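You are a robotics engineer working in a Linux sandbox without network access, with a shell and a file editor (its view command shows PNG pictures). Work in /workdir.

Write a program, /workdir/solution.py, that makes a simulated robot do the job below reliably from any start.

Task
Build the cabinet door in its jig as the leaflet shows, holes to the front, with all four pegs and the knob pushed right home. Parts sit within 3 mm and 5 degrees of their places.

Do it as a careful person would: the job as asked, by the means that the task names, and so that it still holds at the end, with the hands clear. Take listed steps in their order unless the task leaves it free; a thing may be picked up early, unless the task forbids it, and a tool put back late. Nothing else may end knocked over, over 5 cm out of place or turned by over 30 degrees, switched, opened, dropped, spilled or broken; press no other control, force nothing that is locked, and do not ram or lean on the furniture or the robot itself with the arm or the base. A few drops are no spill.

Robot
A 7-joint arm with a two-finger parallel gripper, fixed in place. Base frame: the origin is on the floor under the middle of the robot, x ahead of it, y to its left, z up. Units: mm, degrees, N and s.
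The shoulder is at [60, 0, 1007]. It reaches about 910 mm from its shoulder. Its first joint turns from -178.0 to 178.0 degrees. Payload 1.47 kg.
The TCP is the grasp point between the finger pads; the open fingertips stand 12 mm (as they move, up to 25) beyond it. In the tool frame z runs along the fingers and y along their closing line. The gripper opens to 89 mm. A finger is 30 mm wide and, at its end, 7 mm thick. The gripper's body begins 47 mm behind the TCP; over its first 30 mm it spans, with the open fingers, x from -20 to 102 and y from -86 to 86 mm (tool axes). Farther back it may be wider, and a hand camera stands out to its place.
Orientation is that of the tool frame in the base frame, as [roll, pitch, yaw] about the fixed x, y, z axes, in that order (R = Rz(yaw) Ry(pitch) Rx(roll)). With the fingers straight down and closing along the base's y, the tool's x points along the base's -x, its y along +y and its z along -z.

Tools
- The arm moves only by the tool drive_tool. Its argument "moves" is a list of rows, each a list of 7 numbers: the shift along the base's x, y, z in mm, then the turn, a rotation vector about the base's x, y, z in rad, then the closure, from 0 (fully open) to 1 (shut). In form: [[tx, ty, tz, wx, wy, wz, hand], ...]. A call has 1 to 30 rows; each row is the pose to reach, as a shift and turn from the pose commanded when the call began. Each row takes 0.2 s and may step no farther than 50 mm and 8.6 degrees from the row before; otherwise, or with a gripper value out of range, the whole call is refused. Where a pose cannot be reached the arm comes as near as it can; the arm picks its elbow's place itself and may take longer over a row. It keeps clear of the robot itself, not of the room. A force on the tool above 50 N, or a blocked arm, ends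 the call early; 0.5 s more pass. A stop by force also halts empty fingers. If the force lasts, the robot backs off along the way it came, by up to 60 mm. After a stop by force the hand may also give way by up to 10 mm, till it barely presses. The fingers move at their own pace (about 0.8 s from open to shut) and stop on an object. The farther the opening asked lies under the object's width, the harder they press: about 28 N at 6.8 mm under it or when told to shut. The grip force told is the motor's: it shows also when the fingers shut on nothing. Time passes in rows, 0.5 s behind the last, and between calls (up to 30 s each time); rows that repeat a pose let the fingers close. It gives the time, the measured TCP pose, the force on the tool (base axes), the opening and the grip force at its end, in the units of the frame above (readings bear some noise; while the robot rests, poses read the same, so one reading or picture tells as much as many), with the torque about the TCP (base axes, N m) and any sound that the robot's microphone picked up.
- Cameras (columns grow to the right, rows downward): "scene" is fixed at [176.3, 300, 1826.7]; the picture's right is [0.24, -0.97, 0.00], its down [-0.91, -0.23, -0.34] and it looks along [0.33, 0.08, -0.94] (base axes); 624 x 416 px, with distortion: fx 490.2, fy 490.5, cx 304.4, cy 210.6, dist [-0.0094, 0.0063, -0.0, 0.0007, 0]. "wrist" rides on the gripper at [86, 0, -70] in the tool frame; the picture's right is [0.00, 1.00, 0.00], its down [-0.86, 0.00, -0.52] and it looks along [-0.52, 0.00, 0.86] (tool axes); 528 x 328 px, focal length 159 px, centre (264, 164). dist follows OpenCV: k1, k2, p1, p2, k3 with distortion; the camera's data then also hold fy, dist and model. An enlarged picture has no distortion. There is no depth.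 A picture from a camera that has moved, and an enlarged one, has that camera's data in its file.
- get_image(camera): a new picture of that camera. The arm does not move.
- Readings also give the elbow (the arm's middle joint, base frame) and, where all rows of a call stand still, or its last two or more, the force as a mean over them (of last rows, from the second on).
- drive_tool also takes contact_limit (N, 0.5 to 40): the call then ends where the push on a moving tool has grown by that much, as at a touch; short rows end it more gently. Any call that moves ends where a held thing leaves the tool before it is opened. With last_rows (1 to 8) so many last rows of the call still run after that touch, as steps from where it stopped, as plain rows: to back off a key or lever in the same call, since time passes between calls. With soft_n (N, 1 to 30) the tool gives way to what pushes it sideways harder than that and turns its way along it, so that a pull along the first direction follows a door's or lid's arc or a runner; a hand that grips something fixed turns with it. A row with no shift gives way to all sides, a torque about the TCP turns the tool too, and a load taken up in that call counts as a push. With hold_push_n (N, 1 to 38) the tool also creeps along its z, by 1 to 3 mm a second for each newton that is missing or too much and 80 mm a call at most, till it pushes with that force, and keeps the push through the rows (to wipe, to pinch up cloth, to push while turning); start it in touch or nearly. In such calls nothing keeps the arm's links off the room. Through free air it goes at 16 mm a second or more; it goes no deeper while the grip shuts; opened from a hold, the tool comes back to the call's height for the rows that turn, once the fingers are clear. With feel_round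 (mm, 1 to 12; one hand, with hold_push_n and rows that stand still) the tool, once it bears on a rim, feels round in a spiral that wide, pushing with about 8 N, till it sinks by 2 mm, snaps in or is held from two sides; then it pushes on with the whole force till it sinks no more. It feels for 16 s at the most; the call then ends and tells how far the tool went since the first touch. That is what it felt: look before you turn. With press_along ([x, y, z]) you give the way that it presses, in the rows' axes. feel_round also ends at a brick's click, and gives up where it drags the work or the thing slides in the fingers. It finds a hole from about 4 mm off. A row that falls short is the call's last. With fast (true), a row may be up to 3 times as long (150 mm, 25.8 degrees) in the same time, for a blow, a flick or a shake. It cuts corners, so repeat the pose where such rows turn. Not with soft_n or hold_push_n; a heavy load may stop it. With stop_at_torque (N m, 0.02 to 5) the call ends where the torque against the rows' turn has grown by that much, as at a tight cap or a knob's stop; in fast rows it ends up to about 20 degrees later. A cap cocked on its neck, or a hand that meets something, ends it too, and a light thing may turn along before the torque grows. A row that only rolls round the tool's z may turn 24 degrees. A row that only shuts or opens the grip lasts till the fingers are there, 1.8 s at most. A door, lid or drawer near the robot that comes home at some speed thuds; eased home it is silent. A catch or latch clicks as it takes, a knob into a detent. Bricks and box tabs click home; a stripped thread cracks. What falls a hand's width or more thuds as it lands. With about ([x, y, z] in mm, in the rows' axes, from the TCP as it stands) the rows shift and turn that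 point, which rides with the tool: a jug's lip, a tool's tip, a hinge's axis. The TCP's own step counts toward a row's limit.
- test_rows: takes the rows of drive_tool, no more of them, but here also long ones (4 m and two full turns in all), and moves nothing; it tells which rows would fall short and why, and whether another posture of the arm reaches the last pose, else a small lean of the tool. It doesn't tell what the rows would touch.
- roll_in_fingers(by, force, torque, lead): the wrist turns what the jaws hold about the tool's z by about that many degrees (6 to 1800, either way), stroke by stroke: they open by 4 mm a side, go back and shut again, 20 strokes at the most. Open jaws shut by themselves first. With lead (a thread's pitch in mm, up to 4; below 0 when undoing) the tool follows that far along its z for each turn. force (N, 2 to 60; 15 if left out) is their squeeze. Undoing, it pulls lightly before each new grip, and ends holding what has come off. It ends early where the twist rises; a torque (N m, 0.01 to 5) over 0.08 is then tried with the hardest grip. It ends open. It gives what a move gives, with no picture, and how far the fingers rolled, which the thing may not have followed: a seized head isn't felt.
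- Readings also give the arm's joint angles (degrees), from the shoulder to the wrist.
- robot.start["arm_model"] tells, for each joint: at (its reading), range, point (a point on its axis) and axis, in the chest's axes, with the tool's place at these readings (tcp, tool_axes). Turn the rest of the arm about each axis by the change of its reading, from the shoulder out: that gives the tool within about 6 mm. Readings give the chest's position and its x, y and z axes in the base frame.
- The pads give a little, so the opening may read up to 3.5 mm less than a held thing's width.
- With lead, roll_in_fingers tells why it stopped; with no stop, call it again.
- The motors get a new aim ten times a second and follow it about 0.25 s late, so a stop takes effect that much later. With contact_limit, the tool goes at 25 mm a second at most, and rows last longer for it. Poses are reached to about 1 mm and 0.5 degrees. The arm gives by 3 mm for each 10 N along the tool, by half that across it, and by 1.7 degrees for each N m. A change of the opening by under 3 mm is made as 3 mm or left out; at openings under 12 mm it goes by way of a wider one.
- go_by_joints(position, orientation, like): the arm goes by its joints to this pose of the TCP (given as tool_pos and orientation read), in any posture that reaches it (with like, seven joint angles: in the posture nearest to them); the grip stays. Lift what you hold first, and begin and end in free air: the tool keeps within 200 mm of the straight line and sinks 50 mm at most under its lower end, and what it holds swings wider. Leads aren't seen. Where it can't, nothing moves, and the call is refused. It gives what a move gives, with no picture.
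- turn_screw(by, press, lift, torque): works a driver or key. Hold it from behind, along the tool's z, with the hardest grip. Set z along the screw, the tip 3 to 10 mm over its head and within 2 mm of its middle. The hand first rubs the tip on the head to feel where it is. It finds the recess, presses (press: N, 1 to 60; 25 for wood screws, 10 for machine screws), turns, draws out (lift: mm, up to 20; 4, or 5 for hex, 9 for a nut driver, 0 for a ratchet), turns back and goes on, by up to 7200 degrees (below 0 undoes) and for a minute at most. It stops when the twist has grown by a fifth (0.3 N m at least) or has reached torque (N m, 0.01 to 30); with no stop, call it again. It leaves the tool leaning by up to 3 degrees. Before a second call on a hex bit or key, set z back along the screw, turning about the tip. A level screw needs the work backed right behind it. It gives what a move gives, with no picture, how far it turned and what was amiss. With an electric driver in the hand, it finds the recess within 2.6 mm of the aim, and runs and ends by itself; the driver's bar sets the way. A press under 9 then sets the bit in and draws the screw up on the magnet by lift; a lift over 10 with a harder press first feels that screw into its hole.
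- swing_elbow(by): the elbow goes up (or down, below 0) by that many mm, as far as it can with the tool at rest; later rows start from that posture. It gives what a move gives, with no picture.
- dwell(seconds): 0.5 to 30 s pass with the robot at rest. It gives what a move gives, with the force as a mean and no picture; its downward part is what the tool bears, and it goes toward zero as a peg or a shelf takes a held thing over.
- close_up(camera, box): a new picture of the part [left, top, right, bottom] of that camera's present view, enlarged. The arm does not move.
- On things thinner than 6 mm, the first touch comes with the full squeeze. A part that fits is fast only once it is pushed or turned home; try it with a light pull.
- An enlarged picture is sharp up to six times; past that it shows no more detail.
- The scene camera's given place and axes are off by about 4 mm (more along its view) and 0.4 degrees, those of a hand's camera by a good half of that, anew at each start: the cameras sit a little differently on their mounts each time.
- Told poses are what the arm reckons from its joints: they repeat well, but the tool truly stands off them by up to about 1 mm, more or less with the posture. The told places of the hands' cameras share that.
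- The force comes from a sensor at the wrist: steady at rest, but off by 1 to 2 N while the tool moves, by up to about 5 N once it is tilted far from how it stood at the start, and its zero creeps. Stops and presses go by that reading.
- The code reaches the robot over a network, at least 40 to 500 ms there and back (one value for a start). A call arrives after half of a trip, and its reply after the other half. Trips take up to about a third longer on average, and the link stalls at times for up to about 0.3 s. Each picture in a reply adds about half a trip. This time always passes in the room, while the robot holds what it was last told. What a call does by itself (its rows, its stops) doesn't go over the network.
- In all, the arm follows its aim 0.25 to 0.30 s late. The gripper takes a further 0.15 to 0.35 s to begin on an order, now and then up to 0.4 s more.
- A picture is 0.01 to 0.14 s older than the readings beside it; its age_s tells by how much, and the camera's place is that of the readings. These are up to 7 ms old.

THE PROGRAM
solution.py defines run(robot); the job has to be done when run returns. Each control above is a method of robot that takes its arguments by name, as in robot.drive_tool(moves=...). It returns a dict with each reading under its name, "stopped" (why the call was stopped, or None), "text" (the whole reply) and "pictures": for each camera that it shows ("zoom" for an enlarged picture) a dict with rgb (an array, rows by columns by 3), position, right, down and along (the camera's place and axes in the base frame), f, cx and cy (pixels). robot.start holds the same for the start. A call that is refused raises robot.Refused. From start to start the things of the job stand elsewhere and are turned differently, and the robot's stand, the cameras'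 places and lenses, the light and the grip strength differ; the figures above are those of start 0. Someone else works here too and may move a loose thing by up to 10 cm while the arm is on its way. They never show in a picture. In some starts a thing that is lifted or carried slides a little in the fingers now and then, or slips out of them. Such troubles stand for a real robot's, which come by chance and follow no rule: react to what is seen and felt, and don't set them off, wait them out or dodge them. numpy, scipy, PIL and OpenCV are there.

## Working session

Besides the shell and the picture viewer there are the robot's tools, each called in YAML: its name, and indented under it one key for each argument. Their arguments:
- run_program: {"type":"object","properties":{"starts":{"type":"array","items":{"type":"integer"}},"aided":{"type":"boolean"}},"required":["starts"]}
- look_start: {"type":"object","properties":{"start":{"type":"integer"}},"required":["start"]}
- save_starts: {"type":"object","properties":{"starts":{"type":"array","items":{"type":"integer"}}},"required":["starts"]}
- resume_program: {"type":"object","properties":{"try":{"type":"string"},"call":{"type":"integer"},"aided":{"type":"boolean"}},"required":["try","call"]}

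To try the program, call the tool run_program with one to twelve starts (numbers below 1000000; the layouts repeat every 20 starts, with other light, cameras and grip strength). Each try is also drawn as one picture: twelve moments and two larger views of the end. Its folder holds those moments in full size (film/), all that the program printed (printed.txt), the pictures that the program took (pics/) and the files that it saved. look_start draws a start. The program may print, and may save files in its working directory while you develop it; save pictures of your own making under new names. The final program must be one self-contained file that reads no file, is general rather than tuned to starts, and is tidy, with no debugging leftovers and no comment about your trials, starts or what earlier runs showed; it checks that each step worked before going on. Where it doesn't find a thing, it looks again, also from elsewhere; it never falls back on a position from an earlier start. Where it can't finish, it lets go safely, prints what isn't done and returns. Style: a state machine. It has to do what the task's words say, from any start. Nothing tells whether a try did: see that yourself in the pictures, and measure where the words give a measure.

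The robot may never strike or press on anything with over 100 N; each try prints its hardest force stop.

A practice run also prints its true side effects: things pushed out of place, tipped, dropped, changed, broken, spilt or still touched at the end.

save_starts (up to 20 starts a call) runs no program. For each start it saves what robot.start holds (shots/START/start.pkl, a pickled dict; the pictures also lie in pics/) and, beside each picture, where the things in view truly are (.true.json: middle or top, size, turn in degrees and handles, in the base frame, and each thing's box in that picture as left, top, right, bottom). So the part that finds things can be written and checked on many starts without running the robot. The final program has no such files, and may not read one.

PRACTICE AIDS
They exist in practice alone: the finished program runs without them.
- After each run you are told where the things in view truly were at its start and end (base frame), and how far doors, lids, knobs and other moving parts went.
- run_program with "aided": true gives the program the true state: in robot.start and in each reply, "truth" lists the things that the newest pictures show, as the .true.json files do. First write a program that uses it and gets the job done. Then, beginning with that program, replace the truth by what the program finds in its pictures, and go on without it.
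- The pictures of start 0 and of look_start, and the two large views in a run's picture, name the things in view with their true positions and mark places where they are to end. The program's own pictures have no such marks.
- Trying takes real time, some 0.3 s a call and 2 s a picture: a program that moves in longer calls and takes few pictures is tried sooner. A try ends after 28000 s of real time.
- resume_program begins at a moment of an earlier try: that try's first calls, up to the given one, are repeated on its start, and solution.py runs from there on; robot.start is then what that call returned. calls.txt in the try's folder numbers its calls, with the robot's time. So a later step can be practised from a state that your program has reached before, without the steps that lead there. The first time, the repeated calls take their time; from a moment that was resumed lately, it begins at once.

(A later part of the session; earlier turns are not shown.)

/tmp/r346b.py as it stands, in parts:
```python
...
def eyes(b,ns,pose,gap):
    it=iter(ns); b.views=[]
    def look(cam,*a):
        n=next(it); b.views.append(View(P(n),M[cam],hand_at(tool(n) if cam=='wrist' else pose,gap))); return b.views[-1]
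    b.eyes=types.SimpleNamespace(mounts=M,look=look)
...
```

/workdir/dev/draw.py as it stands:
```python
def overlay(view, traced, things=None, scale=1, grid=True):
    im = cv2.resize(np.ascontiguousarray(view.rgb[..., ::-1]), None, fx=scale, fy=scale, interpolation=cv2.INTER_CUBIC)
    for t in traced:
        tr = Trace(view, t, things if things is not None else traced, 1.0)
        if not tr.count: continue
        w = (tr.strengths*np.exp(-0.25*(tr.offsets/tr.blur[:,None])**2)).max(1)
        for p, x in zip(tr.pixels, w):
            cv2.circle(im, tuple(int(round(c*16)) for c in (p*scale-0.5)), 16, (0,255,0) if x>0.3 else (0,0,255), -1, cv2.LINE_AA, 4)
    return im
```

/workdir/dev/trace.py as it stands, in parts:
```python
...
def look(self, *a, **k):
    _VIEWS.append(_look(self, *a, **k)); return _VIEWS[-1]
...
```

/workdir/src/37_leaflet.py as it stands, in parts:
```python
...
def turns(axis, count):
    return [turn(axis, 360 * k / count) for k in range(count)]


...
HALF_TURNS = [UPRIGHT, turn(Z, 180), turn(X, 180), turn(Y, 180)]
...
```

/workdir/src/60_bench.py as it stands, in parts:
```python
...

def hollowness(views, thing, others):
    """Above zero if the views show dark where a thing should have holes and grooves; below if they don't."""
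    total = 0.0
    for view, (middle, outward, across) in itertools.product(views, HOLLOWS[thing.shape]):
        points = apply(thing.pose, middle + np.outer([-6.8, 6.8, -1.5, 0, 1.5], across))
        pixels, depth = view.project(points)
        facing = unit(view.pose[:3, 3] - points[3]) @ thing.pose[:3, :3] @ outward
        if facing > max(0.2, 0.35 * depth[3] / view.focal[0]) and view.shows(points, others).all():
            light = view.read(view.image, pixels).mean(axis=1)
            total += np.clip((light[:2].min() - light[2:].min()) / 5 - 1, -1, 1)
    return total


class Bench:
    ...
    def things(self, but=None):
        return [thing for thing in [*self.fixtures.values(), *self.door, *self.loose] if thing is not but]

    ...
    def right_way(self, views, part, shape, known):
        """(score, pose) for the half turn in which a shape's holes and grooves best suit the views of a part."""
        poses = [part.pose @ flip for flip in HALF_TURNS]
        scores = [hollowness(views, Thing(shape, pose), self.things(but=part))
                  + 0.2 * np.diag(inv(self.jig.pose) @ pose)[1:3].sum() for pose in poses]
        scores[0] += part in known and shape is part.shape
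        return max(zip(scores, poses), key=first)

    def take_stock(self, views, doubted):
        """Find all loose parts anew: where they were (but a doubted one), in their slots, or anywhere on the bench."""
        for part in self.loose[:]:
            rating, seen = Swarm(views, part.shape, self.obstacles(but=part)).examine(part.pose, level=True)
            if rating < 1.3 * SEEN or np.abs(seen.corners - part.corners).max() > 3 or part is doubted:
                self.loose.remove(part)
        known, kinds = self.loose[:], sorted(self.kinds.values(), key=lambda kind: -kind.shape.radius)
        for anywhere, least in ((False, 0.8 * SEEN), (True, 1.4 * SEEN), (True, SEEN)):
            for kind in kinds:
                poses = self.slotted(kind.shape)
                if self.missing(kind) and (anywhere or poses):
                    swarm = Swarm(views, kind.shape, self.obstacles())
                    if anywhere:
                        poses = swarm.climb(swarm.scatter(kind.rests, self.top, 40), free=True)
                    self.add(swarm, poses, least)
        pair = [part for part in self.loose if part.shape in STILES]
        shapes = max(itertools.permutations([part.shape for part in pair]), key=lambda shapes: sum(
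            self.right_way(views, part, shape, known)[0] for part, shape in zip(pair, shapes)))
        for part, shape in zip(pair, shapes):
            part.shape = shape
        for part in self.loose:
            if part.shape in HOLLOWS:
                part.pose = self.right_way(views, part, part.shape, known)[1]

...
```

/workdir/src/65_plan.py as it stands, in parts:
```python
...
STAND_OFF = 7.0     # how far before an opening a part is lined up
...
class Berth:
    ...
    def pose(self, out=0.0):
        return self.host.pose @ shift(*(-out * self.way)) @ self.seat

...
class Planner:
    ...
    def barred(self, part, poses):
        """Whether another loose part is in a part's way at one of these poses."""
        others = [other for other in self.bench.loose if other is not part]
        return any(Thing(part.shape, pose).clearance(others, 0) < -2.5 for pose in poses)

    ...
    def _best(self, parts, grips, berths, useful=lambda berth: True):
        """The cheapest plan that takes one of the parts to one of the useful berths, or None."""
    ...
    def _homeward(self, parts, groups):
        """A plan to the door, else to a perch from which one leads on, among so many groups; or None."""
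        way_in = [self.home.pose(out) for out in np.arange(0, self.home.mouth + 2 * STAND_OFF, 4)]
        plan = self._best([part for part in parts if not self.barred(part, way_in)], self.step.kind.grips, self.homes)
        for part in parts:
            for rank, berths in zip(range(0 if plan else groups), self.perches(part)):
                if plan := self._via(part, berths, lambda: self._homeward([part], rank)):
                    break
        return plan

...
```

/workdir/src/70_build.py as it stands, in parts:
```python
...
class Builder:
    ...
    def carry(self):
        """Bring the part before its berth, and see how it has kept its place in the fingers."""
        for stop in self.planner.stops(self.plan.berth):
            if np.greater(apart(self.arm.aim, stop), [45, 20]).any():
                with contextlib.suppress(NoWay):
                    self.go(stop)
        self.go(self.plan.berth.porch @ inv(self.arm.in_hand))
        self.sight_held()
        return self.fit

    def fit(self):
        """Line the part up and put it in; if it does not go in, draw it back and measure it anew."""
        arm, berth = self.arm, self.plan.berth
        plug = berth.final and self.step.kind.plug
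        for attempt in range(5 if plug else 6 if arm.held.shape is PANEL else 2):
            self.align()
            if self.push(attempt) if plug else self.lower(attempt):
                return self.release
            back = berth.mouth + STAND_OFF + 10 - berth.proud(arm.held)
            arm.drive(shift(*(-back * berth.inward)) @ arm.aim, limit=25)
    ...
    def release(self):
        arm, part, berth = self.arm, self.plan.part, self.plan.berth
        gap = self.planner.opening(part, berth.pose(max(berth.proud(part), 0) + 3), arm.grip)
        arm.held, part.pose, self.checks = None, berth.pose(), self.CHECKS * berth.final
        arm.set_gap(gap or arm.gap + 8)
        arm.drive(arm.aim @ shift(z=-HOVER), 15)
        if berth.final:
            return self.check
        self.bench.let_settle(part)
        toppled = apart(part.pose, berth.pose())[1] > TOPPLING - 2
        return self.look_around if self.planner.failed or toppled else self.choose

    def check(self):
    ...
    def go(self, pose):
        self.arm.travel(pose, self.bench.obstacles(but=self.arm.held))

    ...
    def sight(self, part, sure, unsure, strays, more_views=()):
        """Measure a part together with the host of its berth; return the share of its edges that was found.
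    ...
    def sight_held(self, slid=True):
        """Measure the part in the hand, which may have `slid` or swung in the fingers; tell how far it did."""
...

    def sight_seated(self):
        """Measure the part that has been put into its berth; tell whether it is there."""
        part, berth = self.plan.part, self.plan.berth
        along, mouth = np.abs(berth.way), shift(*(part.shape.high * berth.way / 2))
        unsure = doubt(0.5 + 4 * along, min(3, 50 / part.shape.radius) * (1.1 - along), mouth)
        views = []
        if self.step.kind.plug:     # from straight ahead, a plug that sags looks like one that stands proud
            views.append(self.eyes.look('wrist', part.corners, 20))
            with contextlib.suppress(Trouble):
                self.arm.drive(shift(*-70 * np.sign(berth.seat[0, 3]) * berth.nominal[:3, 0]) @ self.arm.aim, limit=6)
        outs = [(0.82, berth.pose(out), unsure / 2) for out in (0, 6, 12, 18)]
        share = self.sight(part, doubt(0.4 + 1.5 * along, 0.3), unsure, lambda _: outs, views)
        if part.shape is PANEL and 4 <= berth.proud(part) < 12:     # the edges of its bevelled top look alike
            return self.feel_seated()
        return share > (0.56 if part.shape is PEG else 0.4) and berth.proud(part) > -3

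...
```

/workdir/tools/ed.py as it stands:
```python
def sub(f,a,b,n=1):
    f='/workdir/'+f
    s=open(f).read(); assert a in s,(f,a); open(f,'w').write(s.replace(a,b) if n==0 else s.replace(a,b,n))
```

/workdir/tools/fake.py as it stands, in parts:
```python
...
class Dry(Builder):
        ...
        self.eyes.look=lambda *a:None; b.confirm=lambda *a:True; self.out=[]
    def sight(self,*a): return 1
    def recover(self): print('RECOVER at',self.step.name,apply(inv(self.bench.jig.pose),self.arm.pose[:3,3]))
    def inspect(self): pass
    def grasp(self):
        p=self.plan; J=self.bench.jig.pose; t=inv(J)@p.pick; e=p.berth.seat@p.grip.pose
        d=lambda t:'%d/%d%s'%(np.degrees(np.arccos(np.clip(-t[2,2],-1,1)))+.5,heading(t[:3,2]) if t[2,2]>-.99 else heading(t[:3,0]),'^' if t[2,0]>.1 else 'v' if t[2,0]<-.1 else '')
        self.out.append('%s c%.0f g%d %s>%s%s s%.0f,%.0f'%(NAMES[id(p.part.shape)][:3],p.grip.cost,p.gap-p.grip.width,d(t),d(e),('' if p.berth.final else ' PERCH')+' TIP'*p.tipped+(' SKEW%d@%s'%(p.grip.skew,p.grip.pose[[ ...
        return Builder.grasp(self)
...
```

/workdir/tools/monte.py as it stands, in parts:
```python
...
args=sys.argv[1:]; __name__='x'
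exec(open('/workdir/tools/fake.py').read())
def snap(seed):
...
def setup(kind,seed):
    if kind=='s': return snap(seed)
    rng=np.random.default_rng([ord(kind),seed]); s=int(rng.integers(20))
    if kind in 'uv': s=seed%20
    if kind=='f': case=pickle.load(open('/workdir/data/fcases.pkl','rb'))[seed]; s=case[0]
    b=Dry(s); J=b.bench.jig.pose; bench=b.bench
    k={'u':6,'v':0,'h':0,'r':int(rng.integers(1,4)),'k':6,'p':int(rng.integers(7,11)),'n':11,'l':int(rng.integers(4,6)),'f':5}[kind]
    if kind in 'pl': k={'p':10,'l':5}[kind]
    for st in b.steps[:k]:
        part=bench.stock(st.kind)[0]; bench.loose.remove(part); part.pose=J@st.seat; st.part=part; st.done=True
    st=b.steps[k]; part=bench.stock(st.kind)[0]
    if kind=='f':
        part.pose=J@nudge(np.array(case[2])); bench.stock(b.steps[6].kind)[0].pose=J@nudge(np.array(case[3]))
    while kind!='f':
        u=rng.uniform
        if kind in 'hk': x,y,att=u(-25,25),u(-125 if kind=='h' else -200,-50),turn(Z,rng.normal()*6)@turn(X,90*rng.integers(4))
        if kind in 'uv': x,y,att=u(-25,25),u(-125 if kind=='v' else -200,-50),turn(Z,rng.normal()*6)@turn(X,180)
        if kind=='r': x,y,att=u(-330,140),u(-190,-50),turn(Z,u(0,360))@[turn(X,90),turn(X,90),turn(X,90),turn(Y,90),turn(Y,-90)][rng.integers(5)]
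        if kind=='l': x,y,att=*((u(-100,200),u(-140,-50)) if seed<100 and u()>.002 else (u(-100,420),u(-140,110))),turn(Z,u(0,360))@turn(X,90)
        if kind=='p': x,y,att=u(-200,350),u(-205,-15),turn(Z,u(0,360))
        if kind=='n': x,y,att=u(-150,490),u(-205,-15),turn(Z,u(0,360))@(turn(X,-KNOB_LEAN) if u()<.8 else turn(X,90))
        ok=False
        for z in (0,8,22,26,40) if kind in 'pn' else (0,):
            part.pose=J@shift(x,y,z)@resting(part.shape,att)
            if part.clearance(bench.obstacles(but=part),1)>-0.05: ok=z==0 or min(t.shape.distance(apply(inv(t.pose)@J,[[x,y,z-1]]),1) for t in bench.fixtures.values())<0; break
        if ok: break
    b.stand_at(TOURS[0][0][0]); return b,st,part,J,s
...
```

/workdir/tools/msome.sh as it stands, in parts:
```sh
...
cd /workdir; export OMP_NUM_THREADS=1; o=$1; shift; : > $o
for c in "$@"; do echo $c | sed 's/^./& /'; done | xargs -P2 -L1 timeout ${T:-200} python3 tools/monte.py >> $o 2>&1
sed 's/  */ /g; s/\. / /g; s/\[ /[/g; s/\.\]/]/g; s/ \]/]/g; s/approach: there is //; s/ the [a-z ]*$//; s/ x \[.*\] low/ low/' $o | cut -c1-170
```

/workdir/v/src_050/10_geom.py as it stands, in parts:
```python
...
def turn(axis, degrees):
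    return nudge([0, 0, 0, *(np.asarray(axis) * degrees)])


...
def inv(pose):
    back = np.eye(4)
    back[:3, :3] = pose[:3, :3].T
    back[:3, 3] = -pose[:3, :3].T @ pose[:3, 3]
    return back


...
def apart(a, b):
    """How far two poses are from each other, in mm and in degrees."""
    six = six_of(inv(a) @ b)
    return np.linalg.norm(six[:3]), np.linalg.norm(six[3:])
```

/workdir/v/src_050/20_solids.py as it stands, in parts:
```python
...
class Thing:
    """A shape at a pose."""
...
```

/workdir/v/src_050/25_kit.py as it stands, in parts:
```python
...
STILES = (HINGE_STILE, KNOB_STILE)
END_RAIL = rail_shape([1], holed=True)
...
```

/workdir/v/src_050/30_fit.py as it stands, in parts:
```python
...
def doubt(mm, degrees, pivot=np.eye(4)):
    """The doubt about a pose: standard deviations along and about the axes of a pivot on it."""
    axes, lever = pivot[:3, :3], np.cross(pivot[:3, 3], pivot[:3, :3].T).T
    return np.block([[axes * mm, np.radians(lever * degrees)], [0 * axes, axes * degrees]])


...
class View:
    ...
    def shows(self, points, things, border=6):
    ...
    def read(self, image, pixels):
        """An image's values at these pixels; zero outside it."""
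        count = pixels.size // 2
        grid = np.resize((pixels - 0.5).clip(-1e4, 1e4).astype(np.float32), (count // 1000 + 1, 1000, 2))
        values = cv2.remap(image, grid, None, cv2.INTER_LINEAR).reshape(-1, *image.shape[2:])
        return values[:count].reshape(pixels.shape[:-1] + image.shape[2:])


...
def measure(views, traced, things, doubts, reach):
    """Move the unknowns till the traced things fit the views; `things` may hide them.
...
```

View /tmp/hol.png

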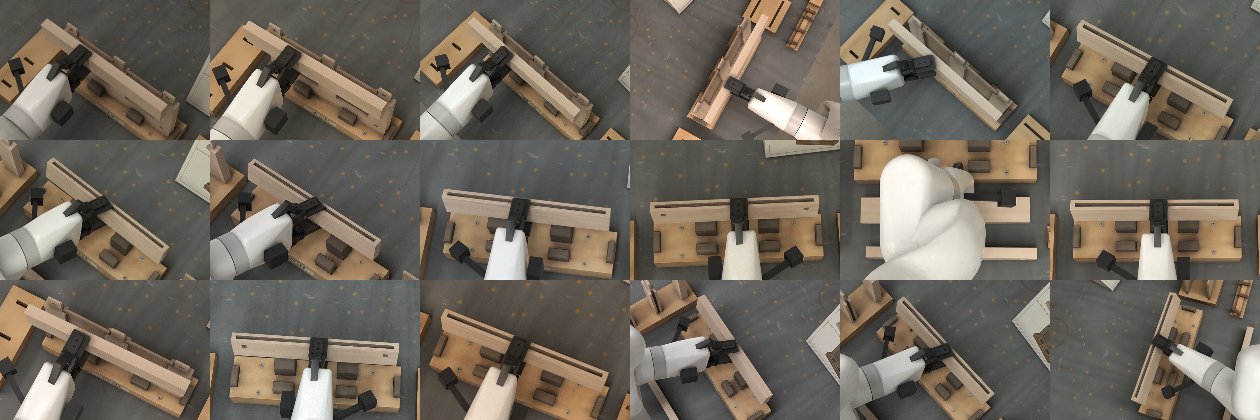

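```bash
cd /workdir && export OMP_NUM_THREADS=1; python3 - <<'E'
exec(open('tools/ed.py').read())
sub('src/60_bench.py','''def hollowness(views, thing, others):
''','''def lies_flat(thing):
    """Whether a part lies on a face. Its groove is then in the shade of a side, where it hardly shows."""
    return abs(thing.pose[2, 1]) > 0.9


def hollowness(views, thing, others):
''')
sub('src/60_bench.py','''            total += np.clip((light[:2].min() - light[2:].min()) / 5 - 1, -1, 1)
''','''            trust = 0.15 if across is Y and lies_flat(thing) else 1
            total += trust * np.clip((light[:2].min() - light[2:].min()) / 5 - 1, -1, 1)
''')
sub('src/60_bench.py','''        """(score, pose) for the half turn in which a shape's holes and grooves best suit the views of a part."""
        poses = [part.pose @ flip for flip in HALF_TURNS]
        scores = [hollowness(views, Thing(shape, pose), self.things(but=part))
                  + 0.2 * np.diag(inv(self.jig.pose) @ pose)[1:3].sum() for pose in poses]
        scores[0] += part in known and shape is part.shape
        return max(zip(scores, poses), key=first)
''','''        """(score, pose) for the half turn in which a shape best suits the views of a part, and what was known."""
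        poses = [part.pose @ flip for flip in HALF_TURNS]
        scores = [hollowness(views, Thing(shape, pose), self.things(but=part))
                  + any(old.shape is shape and np.less(apart(old.pose, pose), [50, 30]).all() for old in known)
                  + 0.2 * np.diag(inv(self.jig.pose) @ pose)[1:3].sum() for pose in poses]
        return max(zip(scores, poses), key=first)
''')
sub('src/60_bench.py','''        for part in self.loose[:]:
            rating, seen = Swarm''','''        known = [copy.copy(part) for part in self.loose]
        for part in self.loose[:]:
            rating, seen = Swarm''')
sub('src/60_bench.py','''        known, kinds = self.loose[:], sorted(self.kinds.values(), key=lambda kind: -kind.shape.radius)
''','''        kinds = sorted(self.kinds.values(), key=lambda kind: -kind.shape.radius)
''')
sub('src/65_plan.py','''        """A plan to the door, else to a perch from which one leads on, among so many groups; or None."""
        way_in = [self.home.pose(out) for out in np.arange(0, self.home.mouth + 2 * STAND_OFF, 4)]
        plan = self._best([part for part in parts if not self.barred(part, way_in)], self.step.kind.grips, self.homes)
''','''        """A plan to the door, else to a perch from which one leads on, among so many groups; or None.

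        An end rail that lies flat goes by way of a perch, where its groove can be seen."""
        way_in = [self.home.pose(out) for out in np.arange(0, self.home.mouth + 2 * STAND_OFF, 4)]
        ready = [part for part in parts if not (self.barred(part, way_in) or part.shape is END_RAIL and lies_flat(part))]
        plan = self._best(ready, self.step.kind.grips, self.homes)
''')
sub('src/70_build.py','''        return self.look_around if self.planner.failed or toppled else self.choose
''','''        return self.look_around if self.planner.failed or toppled or part.shape is END_RAIL else self.choose
''')
sub('src/70_build.py','''        self.sight_held()
        return self.fit

''','''        self.sight_held()
        return self.turn_over if self.upside_down() else self.fit

    def turn_over(self):
        """Roll the stile in the hand by half a turn."""
        self.arm.in_hand = self.arm.in_hand @ turn(Y, 180)
        self.arm.held.pose = self.arm.pose @ self.arm.in_hand
        self.go(self.plan.berth.porch @ inv(self.arm.in_hand))
        self.sight_held()
        return self.fit

''')
sub('src/70_build.py','''    def sight_seated(self):
''','''    def upside_down(self):
        """Whether the part in the hand is a stile that lay on its holes, and has its groove in the other edge."""
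        part = self.arm.held
        if part.shape not in STILES or self.plan.start[2, 1] < 0.5:
            return False
        view = self.eyes.look('scene', part.corners, 35)
        view.mount = copy.copy(view.mount)
        measure([view], [part], [part], {view.mount: doubt(1.2, 0.1, inv(view.pose) @ part.pose)}, 4)
        thought, other = (hollowness([view], Thing(part.shape, part.pose @ roll), []) for roll in turns(Y, 2))
        return other > thought + 0.9

    def sight_seated(self):
''')
sub('tools/fake.py','''    def sight(self,*a): return 1
''','''    def sight(self,*a): return 1
    def upside_down(self):
        import os
        w=os.environ.get('WRONG') and self.arm.held.shape in STILES and self.plan.start[2,1]>.5 and abs(self.arm.held.pose[2,2])>.7 and 'TUR' not in self.out
        if w: self.out.append('TUR')
        return w
''')
sub('tools/monte.py',"k={'u':6,","k={'w':6,'x':0,'u':6,")
sub('tools/monte.py',"    if kind in 'uv': s=seed%20","    if kind in 'uvwx': s=seed%20")
sub('tools/monte.py',"        if kind=='r': x,y,att","        if kind in 'wx': x,y,att=u(-25,25),u(-125 if kind=='x' else -180,-75),turn(Z,rng.normal()*6+180*rng.integers(2))@turn(X,90)\n        if kind=='r': x,y,att")
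E
awk 'length>120' src/*.py; WRONG=1 T=250 sh tools/msome.sh /tmp/hk w0 w1 w2 w3 w6 w10 w12 x0 x1 x2 x3 x6 x10 x12 > /dev/null; sed 's/  */ /g; s/\. / /g; s/\[ /[/g; s/\.\]/]/g; s/ \]/]/g; s/ x \[.*\] low/ low/; s/[a-z]* stile//g' /tmp/hk | cut -c1-150
```

```text
        ready = [part for part in parts if not (self.barred(part, way_in) or part.shape is END_RAIL and lies_flat(part))]
w 0 L0 21s OK  [16 -165 10] low-165 KNO P|TUR|KNO 
w 1 L1 27s OK  [12 -138 10] low-138 KNO P|TUR|KNO 
w 3 L3 23s OK  [16 -95 10] low-95 KNO P|TUR|KNO 
w 2 L2 30s OK  [6 -132 10] low-132 KNO P|TUR|KNO 
w 10 L10 52s OK  [8 -91 10] low-125 KNO P|TUR|LOO|KNO P|KNO turn_over: a pose is out of reach
w 6 L6 56s OK  [9 -165 10] low-166 KNO P|TUR|LOO|KNO P|KNO turn_over: a pose is out of reach
x 0 L0 14s OK  [-12 -92 10] low-92 HIN P|TUR|HIN 
w 12 L12 25s OK  [10 -177 10] low-177 KNO P|TUR|KNO 
x 1 L1 14s OK  [6 -114 10] low-114 HIN P|TUR|HIN 
x 2 L2 15s OK  [-19 -86 10] low-86 HIN P|TUR|HIN 
x 3 L3 15s OK  [-10 -93 10] low-93 HIN P|TUR|HIN 
x 6 L6 12s OK  [-24 -81 10] low-81 HIN P|TUR|HIN 
x 12 L12 12s OK  [-10 -113 10] low-113 HIN P|TUR|HIN 
x 10 L10 56s OK  [-7 -76 10] low-95 HIN P|HIN P|TUR|HIN 
```

```bash
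cd /workdir && awk 'length>120' src/*.py && wc -l src/*.py && cat mk.sh
```

```text
        ready = [part for part in parts if not (self.barred(part, way_in) or part.shape is END_RAIL and lies_flat(part))]
    83 src/10_geom.py
   151 src/20_solids.py
    81 src/25_kit.py
   215 src/30_fit.py
   170 src/32_spot.py
    51 src/35_hand.py
   145 src/37_leaflet.py
    97 src/40_kin.py
   264 src/50_arm.py
   200 src/60_bench.py
   414 src/65_plan.py
   521 src/70_build.py
  2392 total
#!/bin/sh
# ./mk.sh dev [extra files] -> traced build; ./mk.sh -> final build
cd /workdir
if [ "$1" = dev ]; then shift; cat src/*.py dev/draw.py dev/trace.py "$@" > solution.py; else cat src/*.py > solution.py; fi
python3 -m py_compile solution.py && rm -rf __pycache__
```

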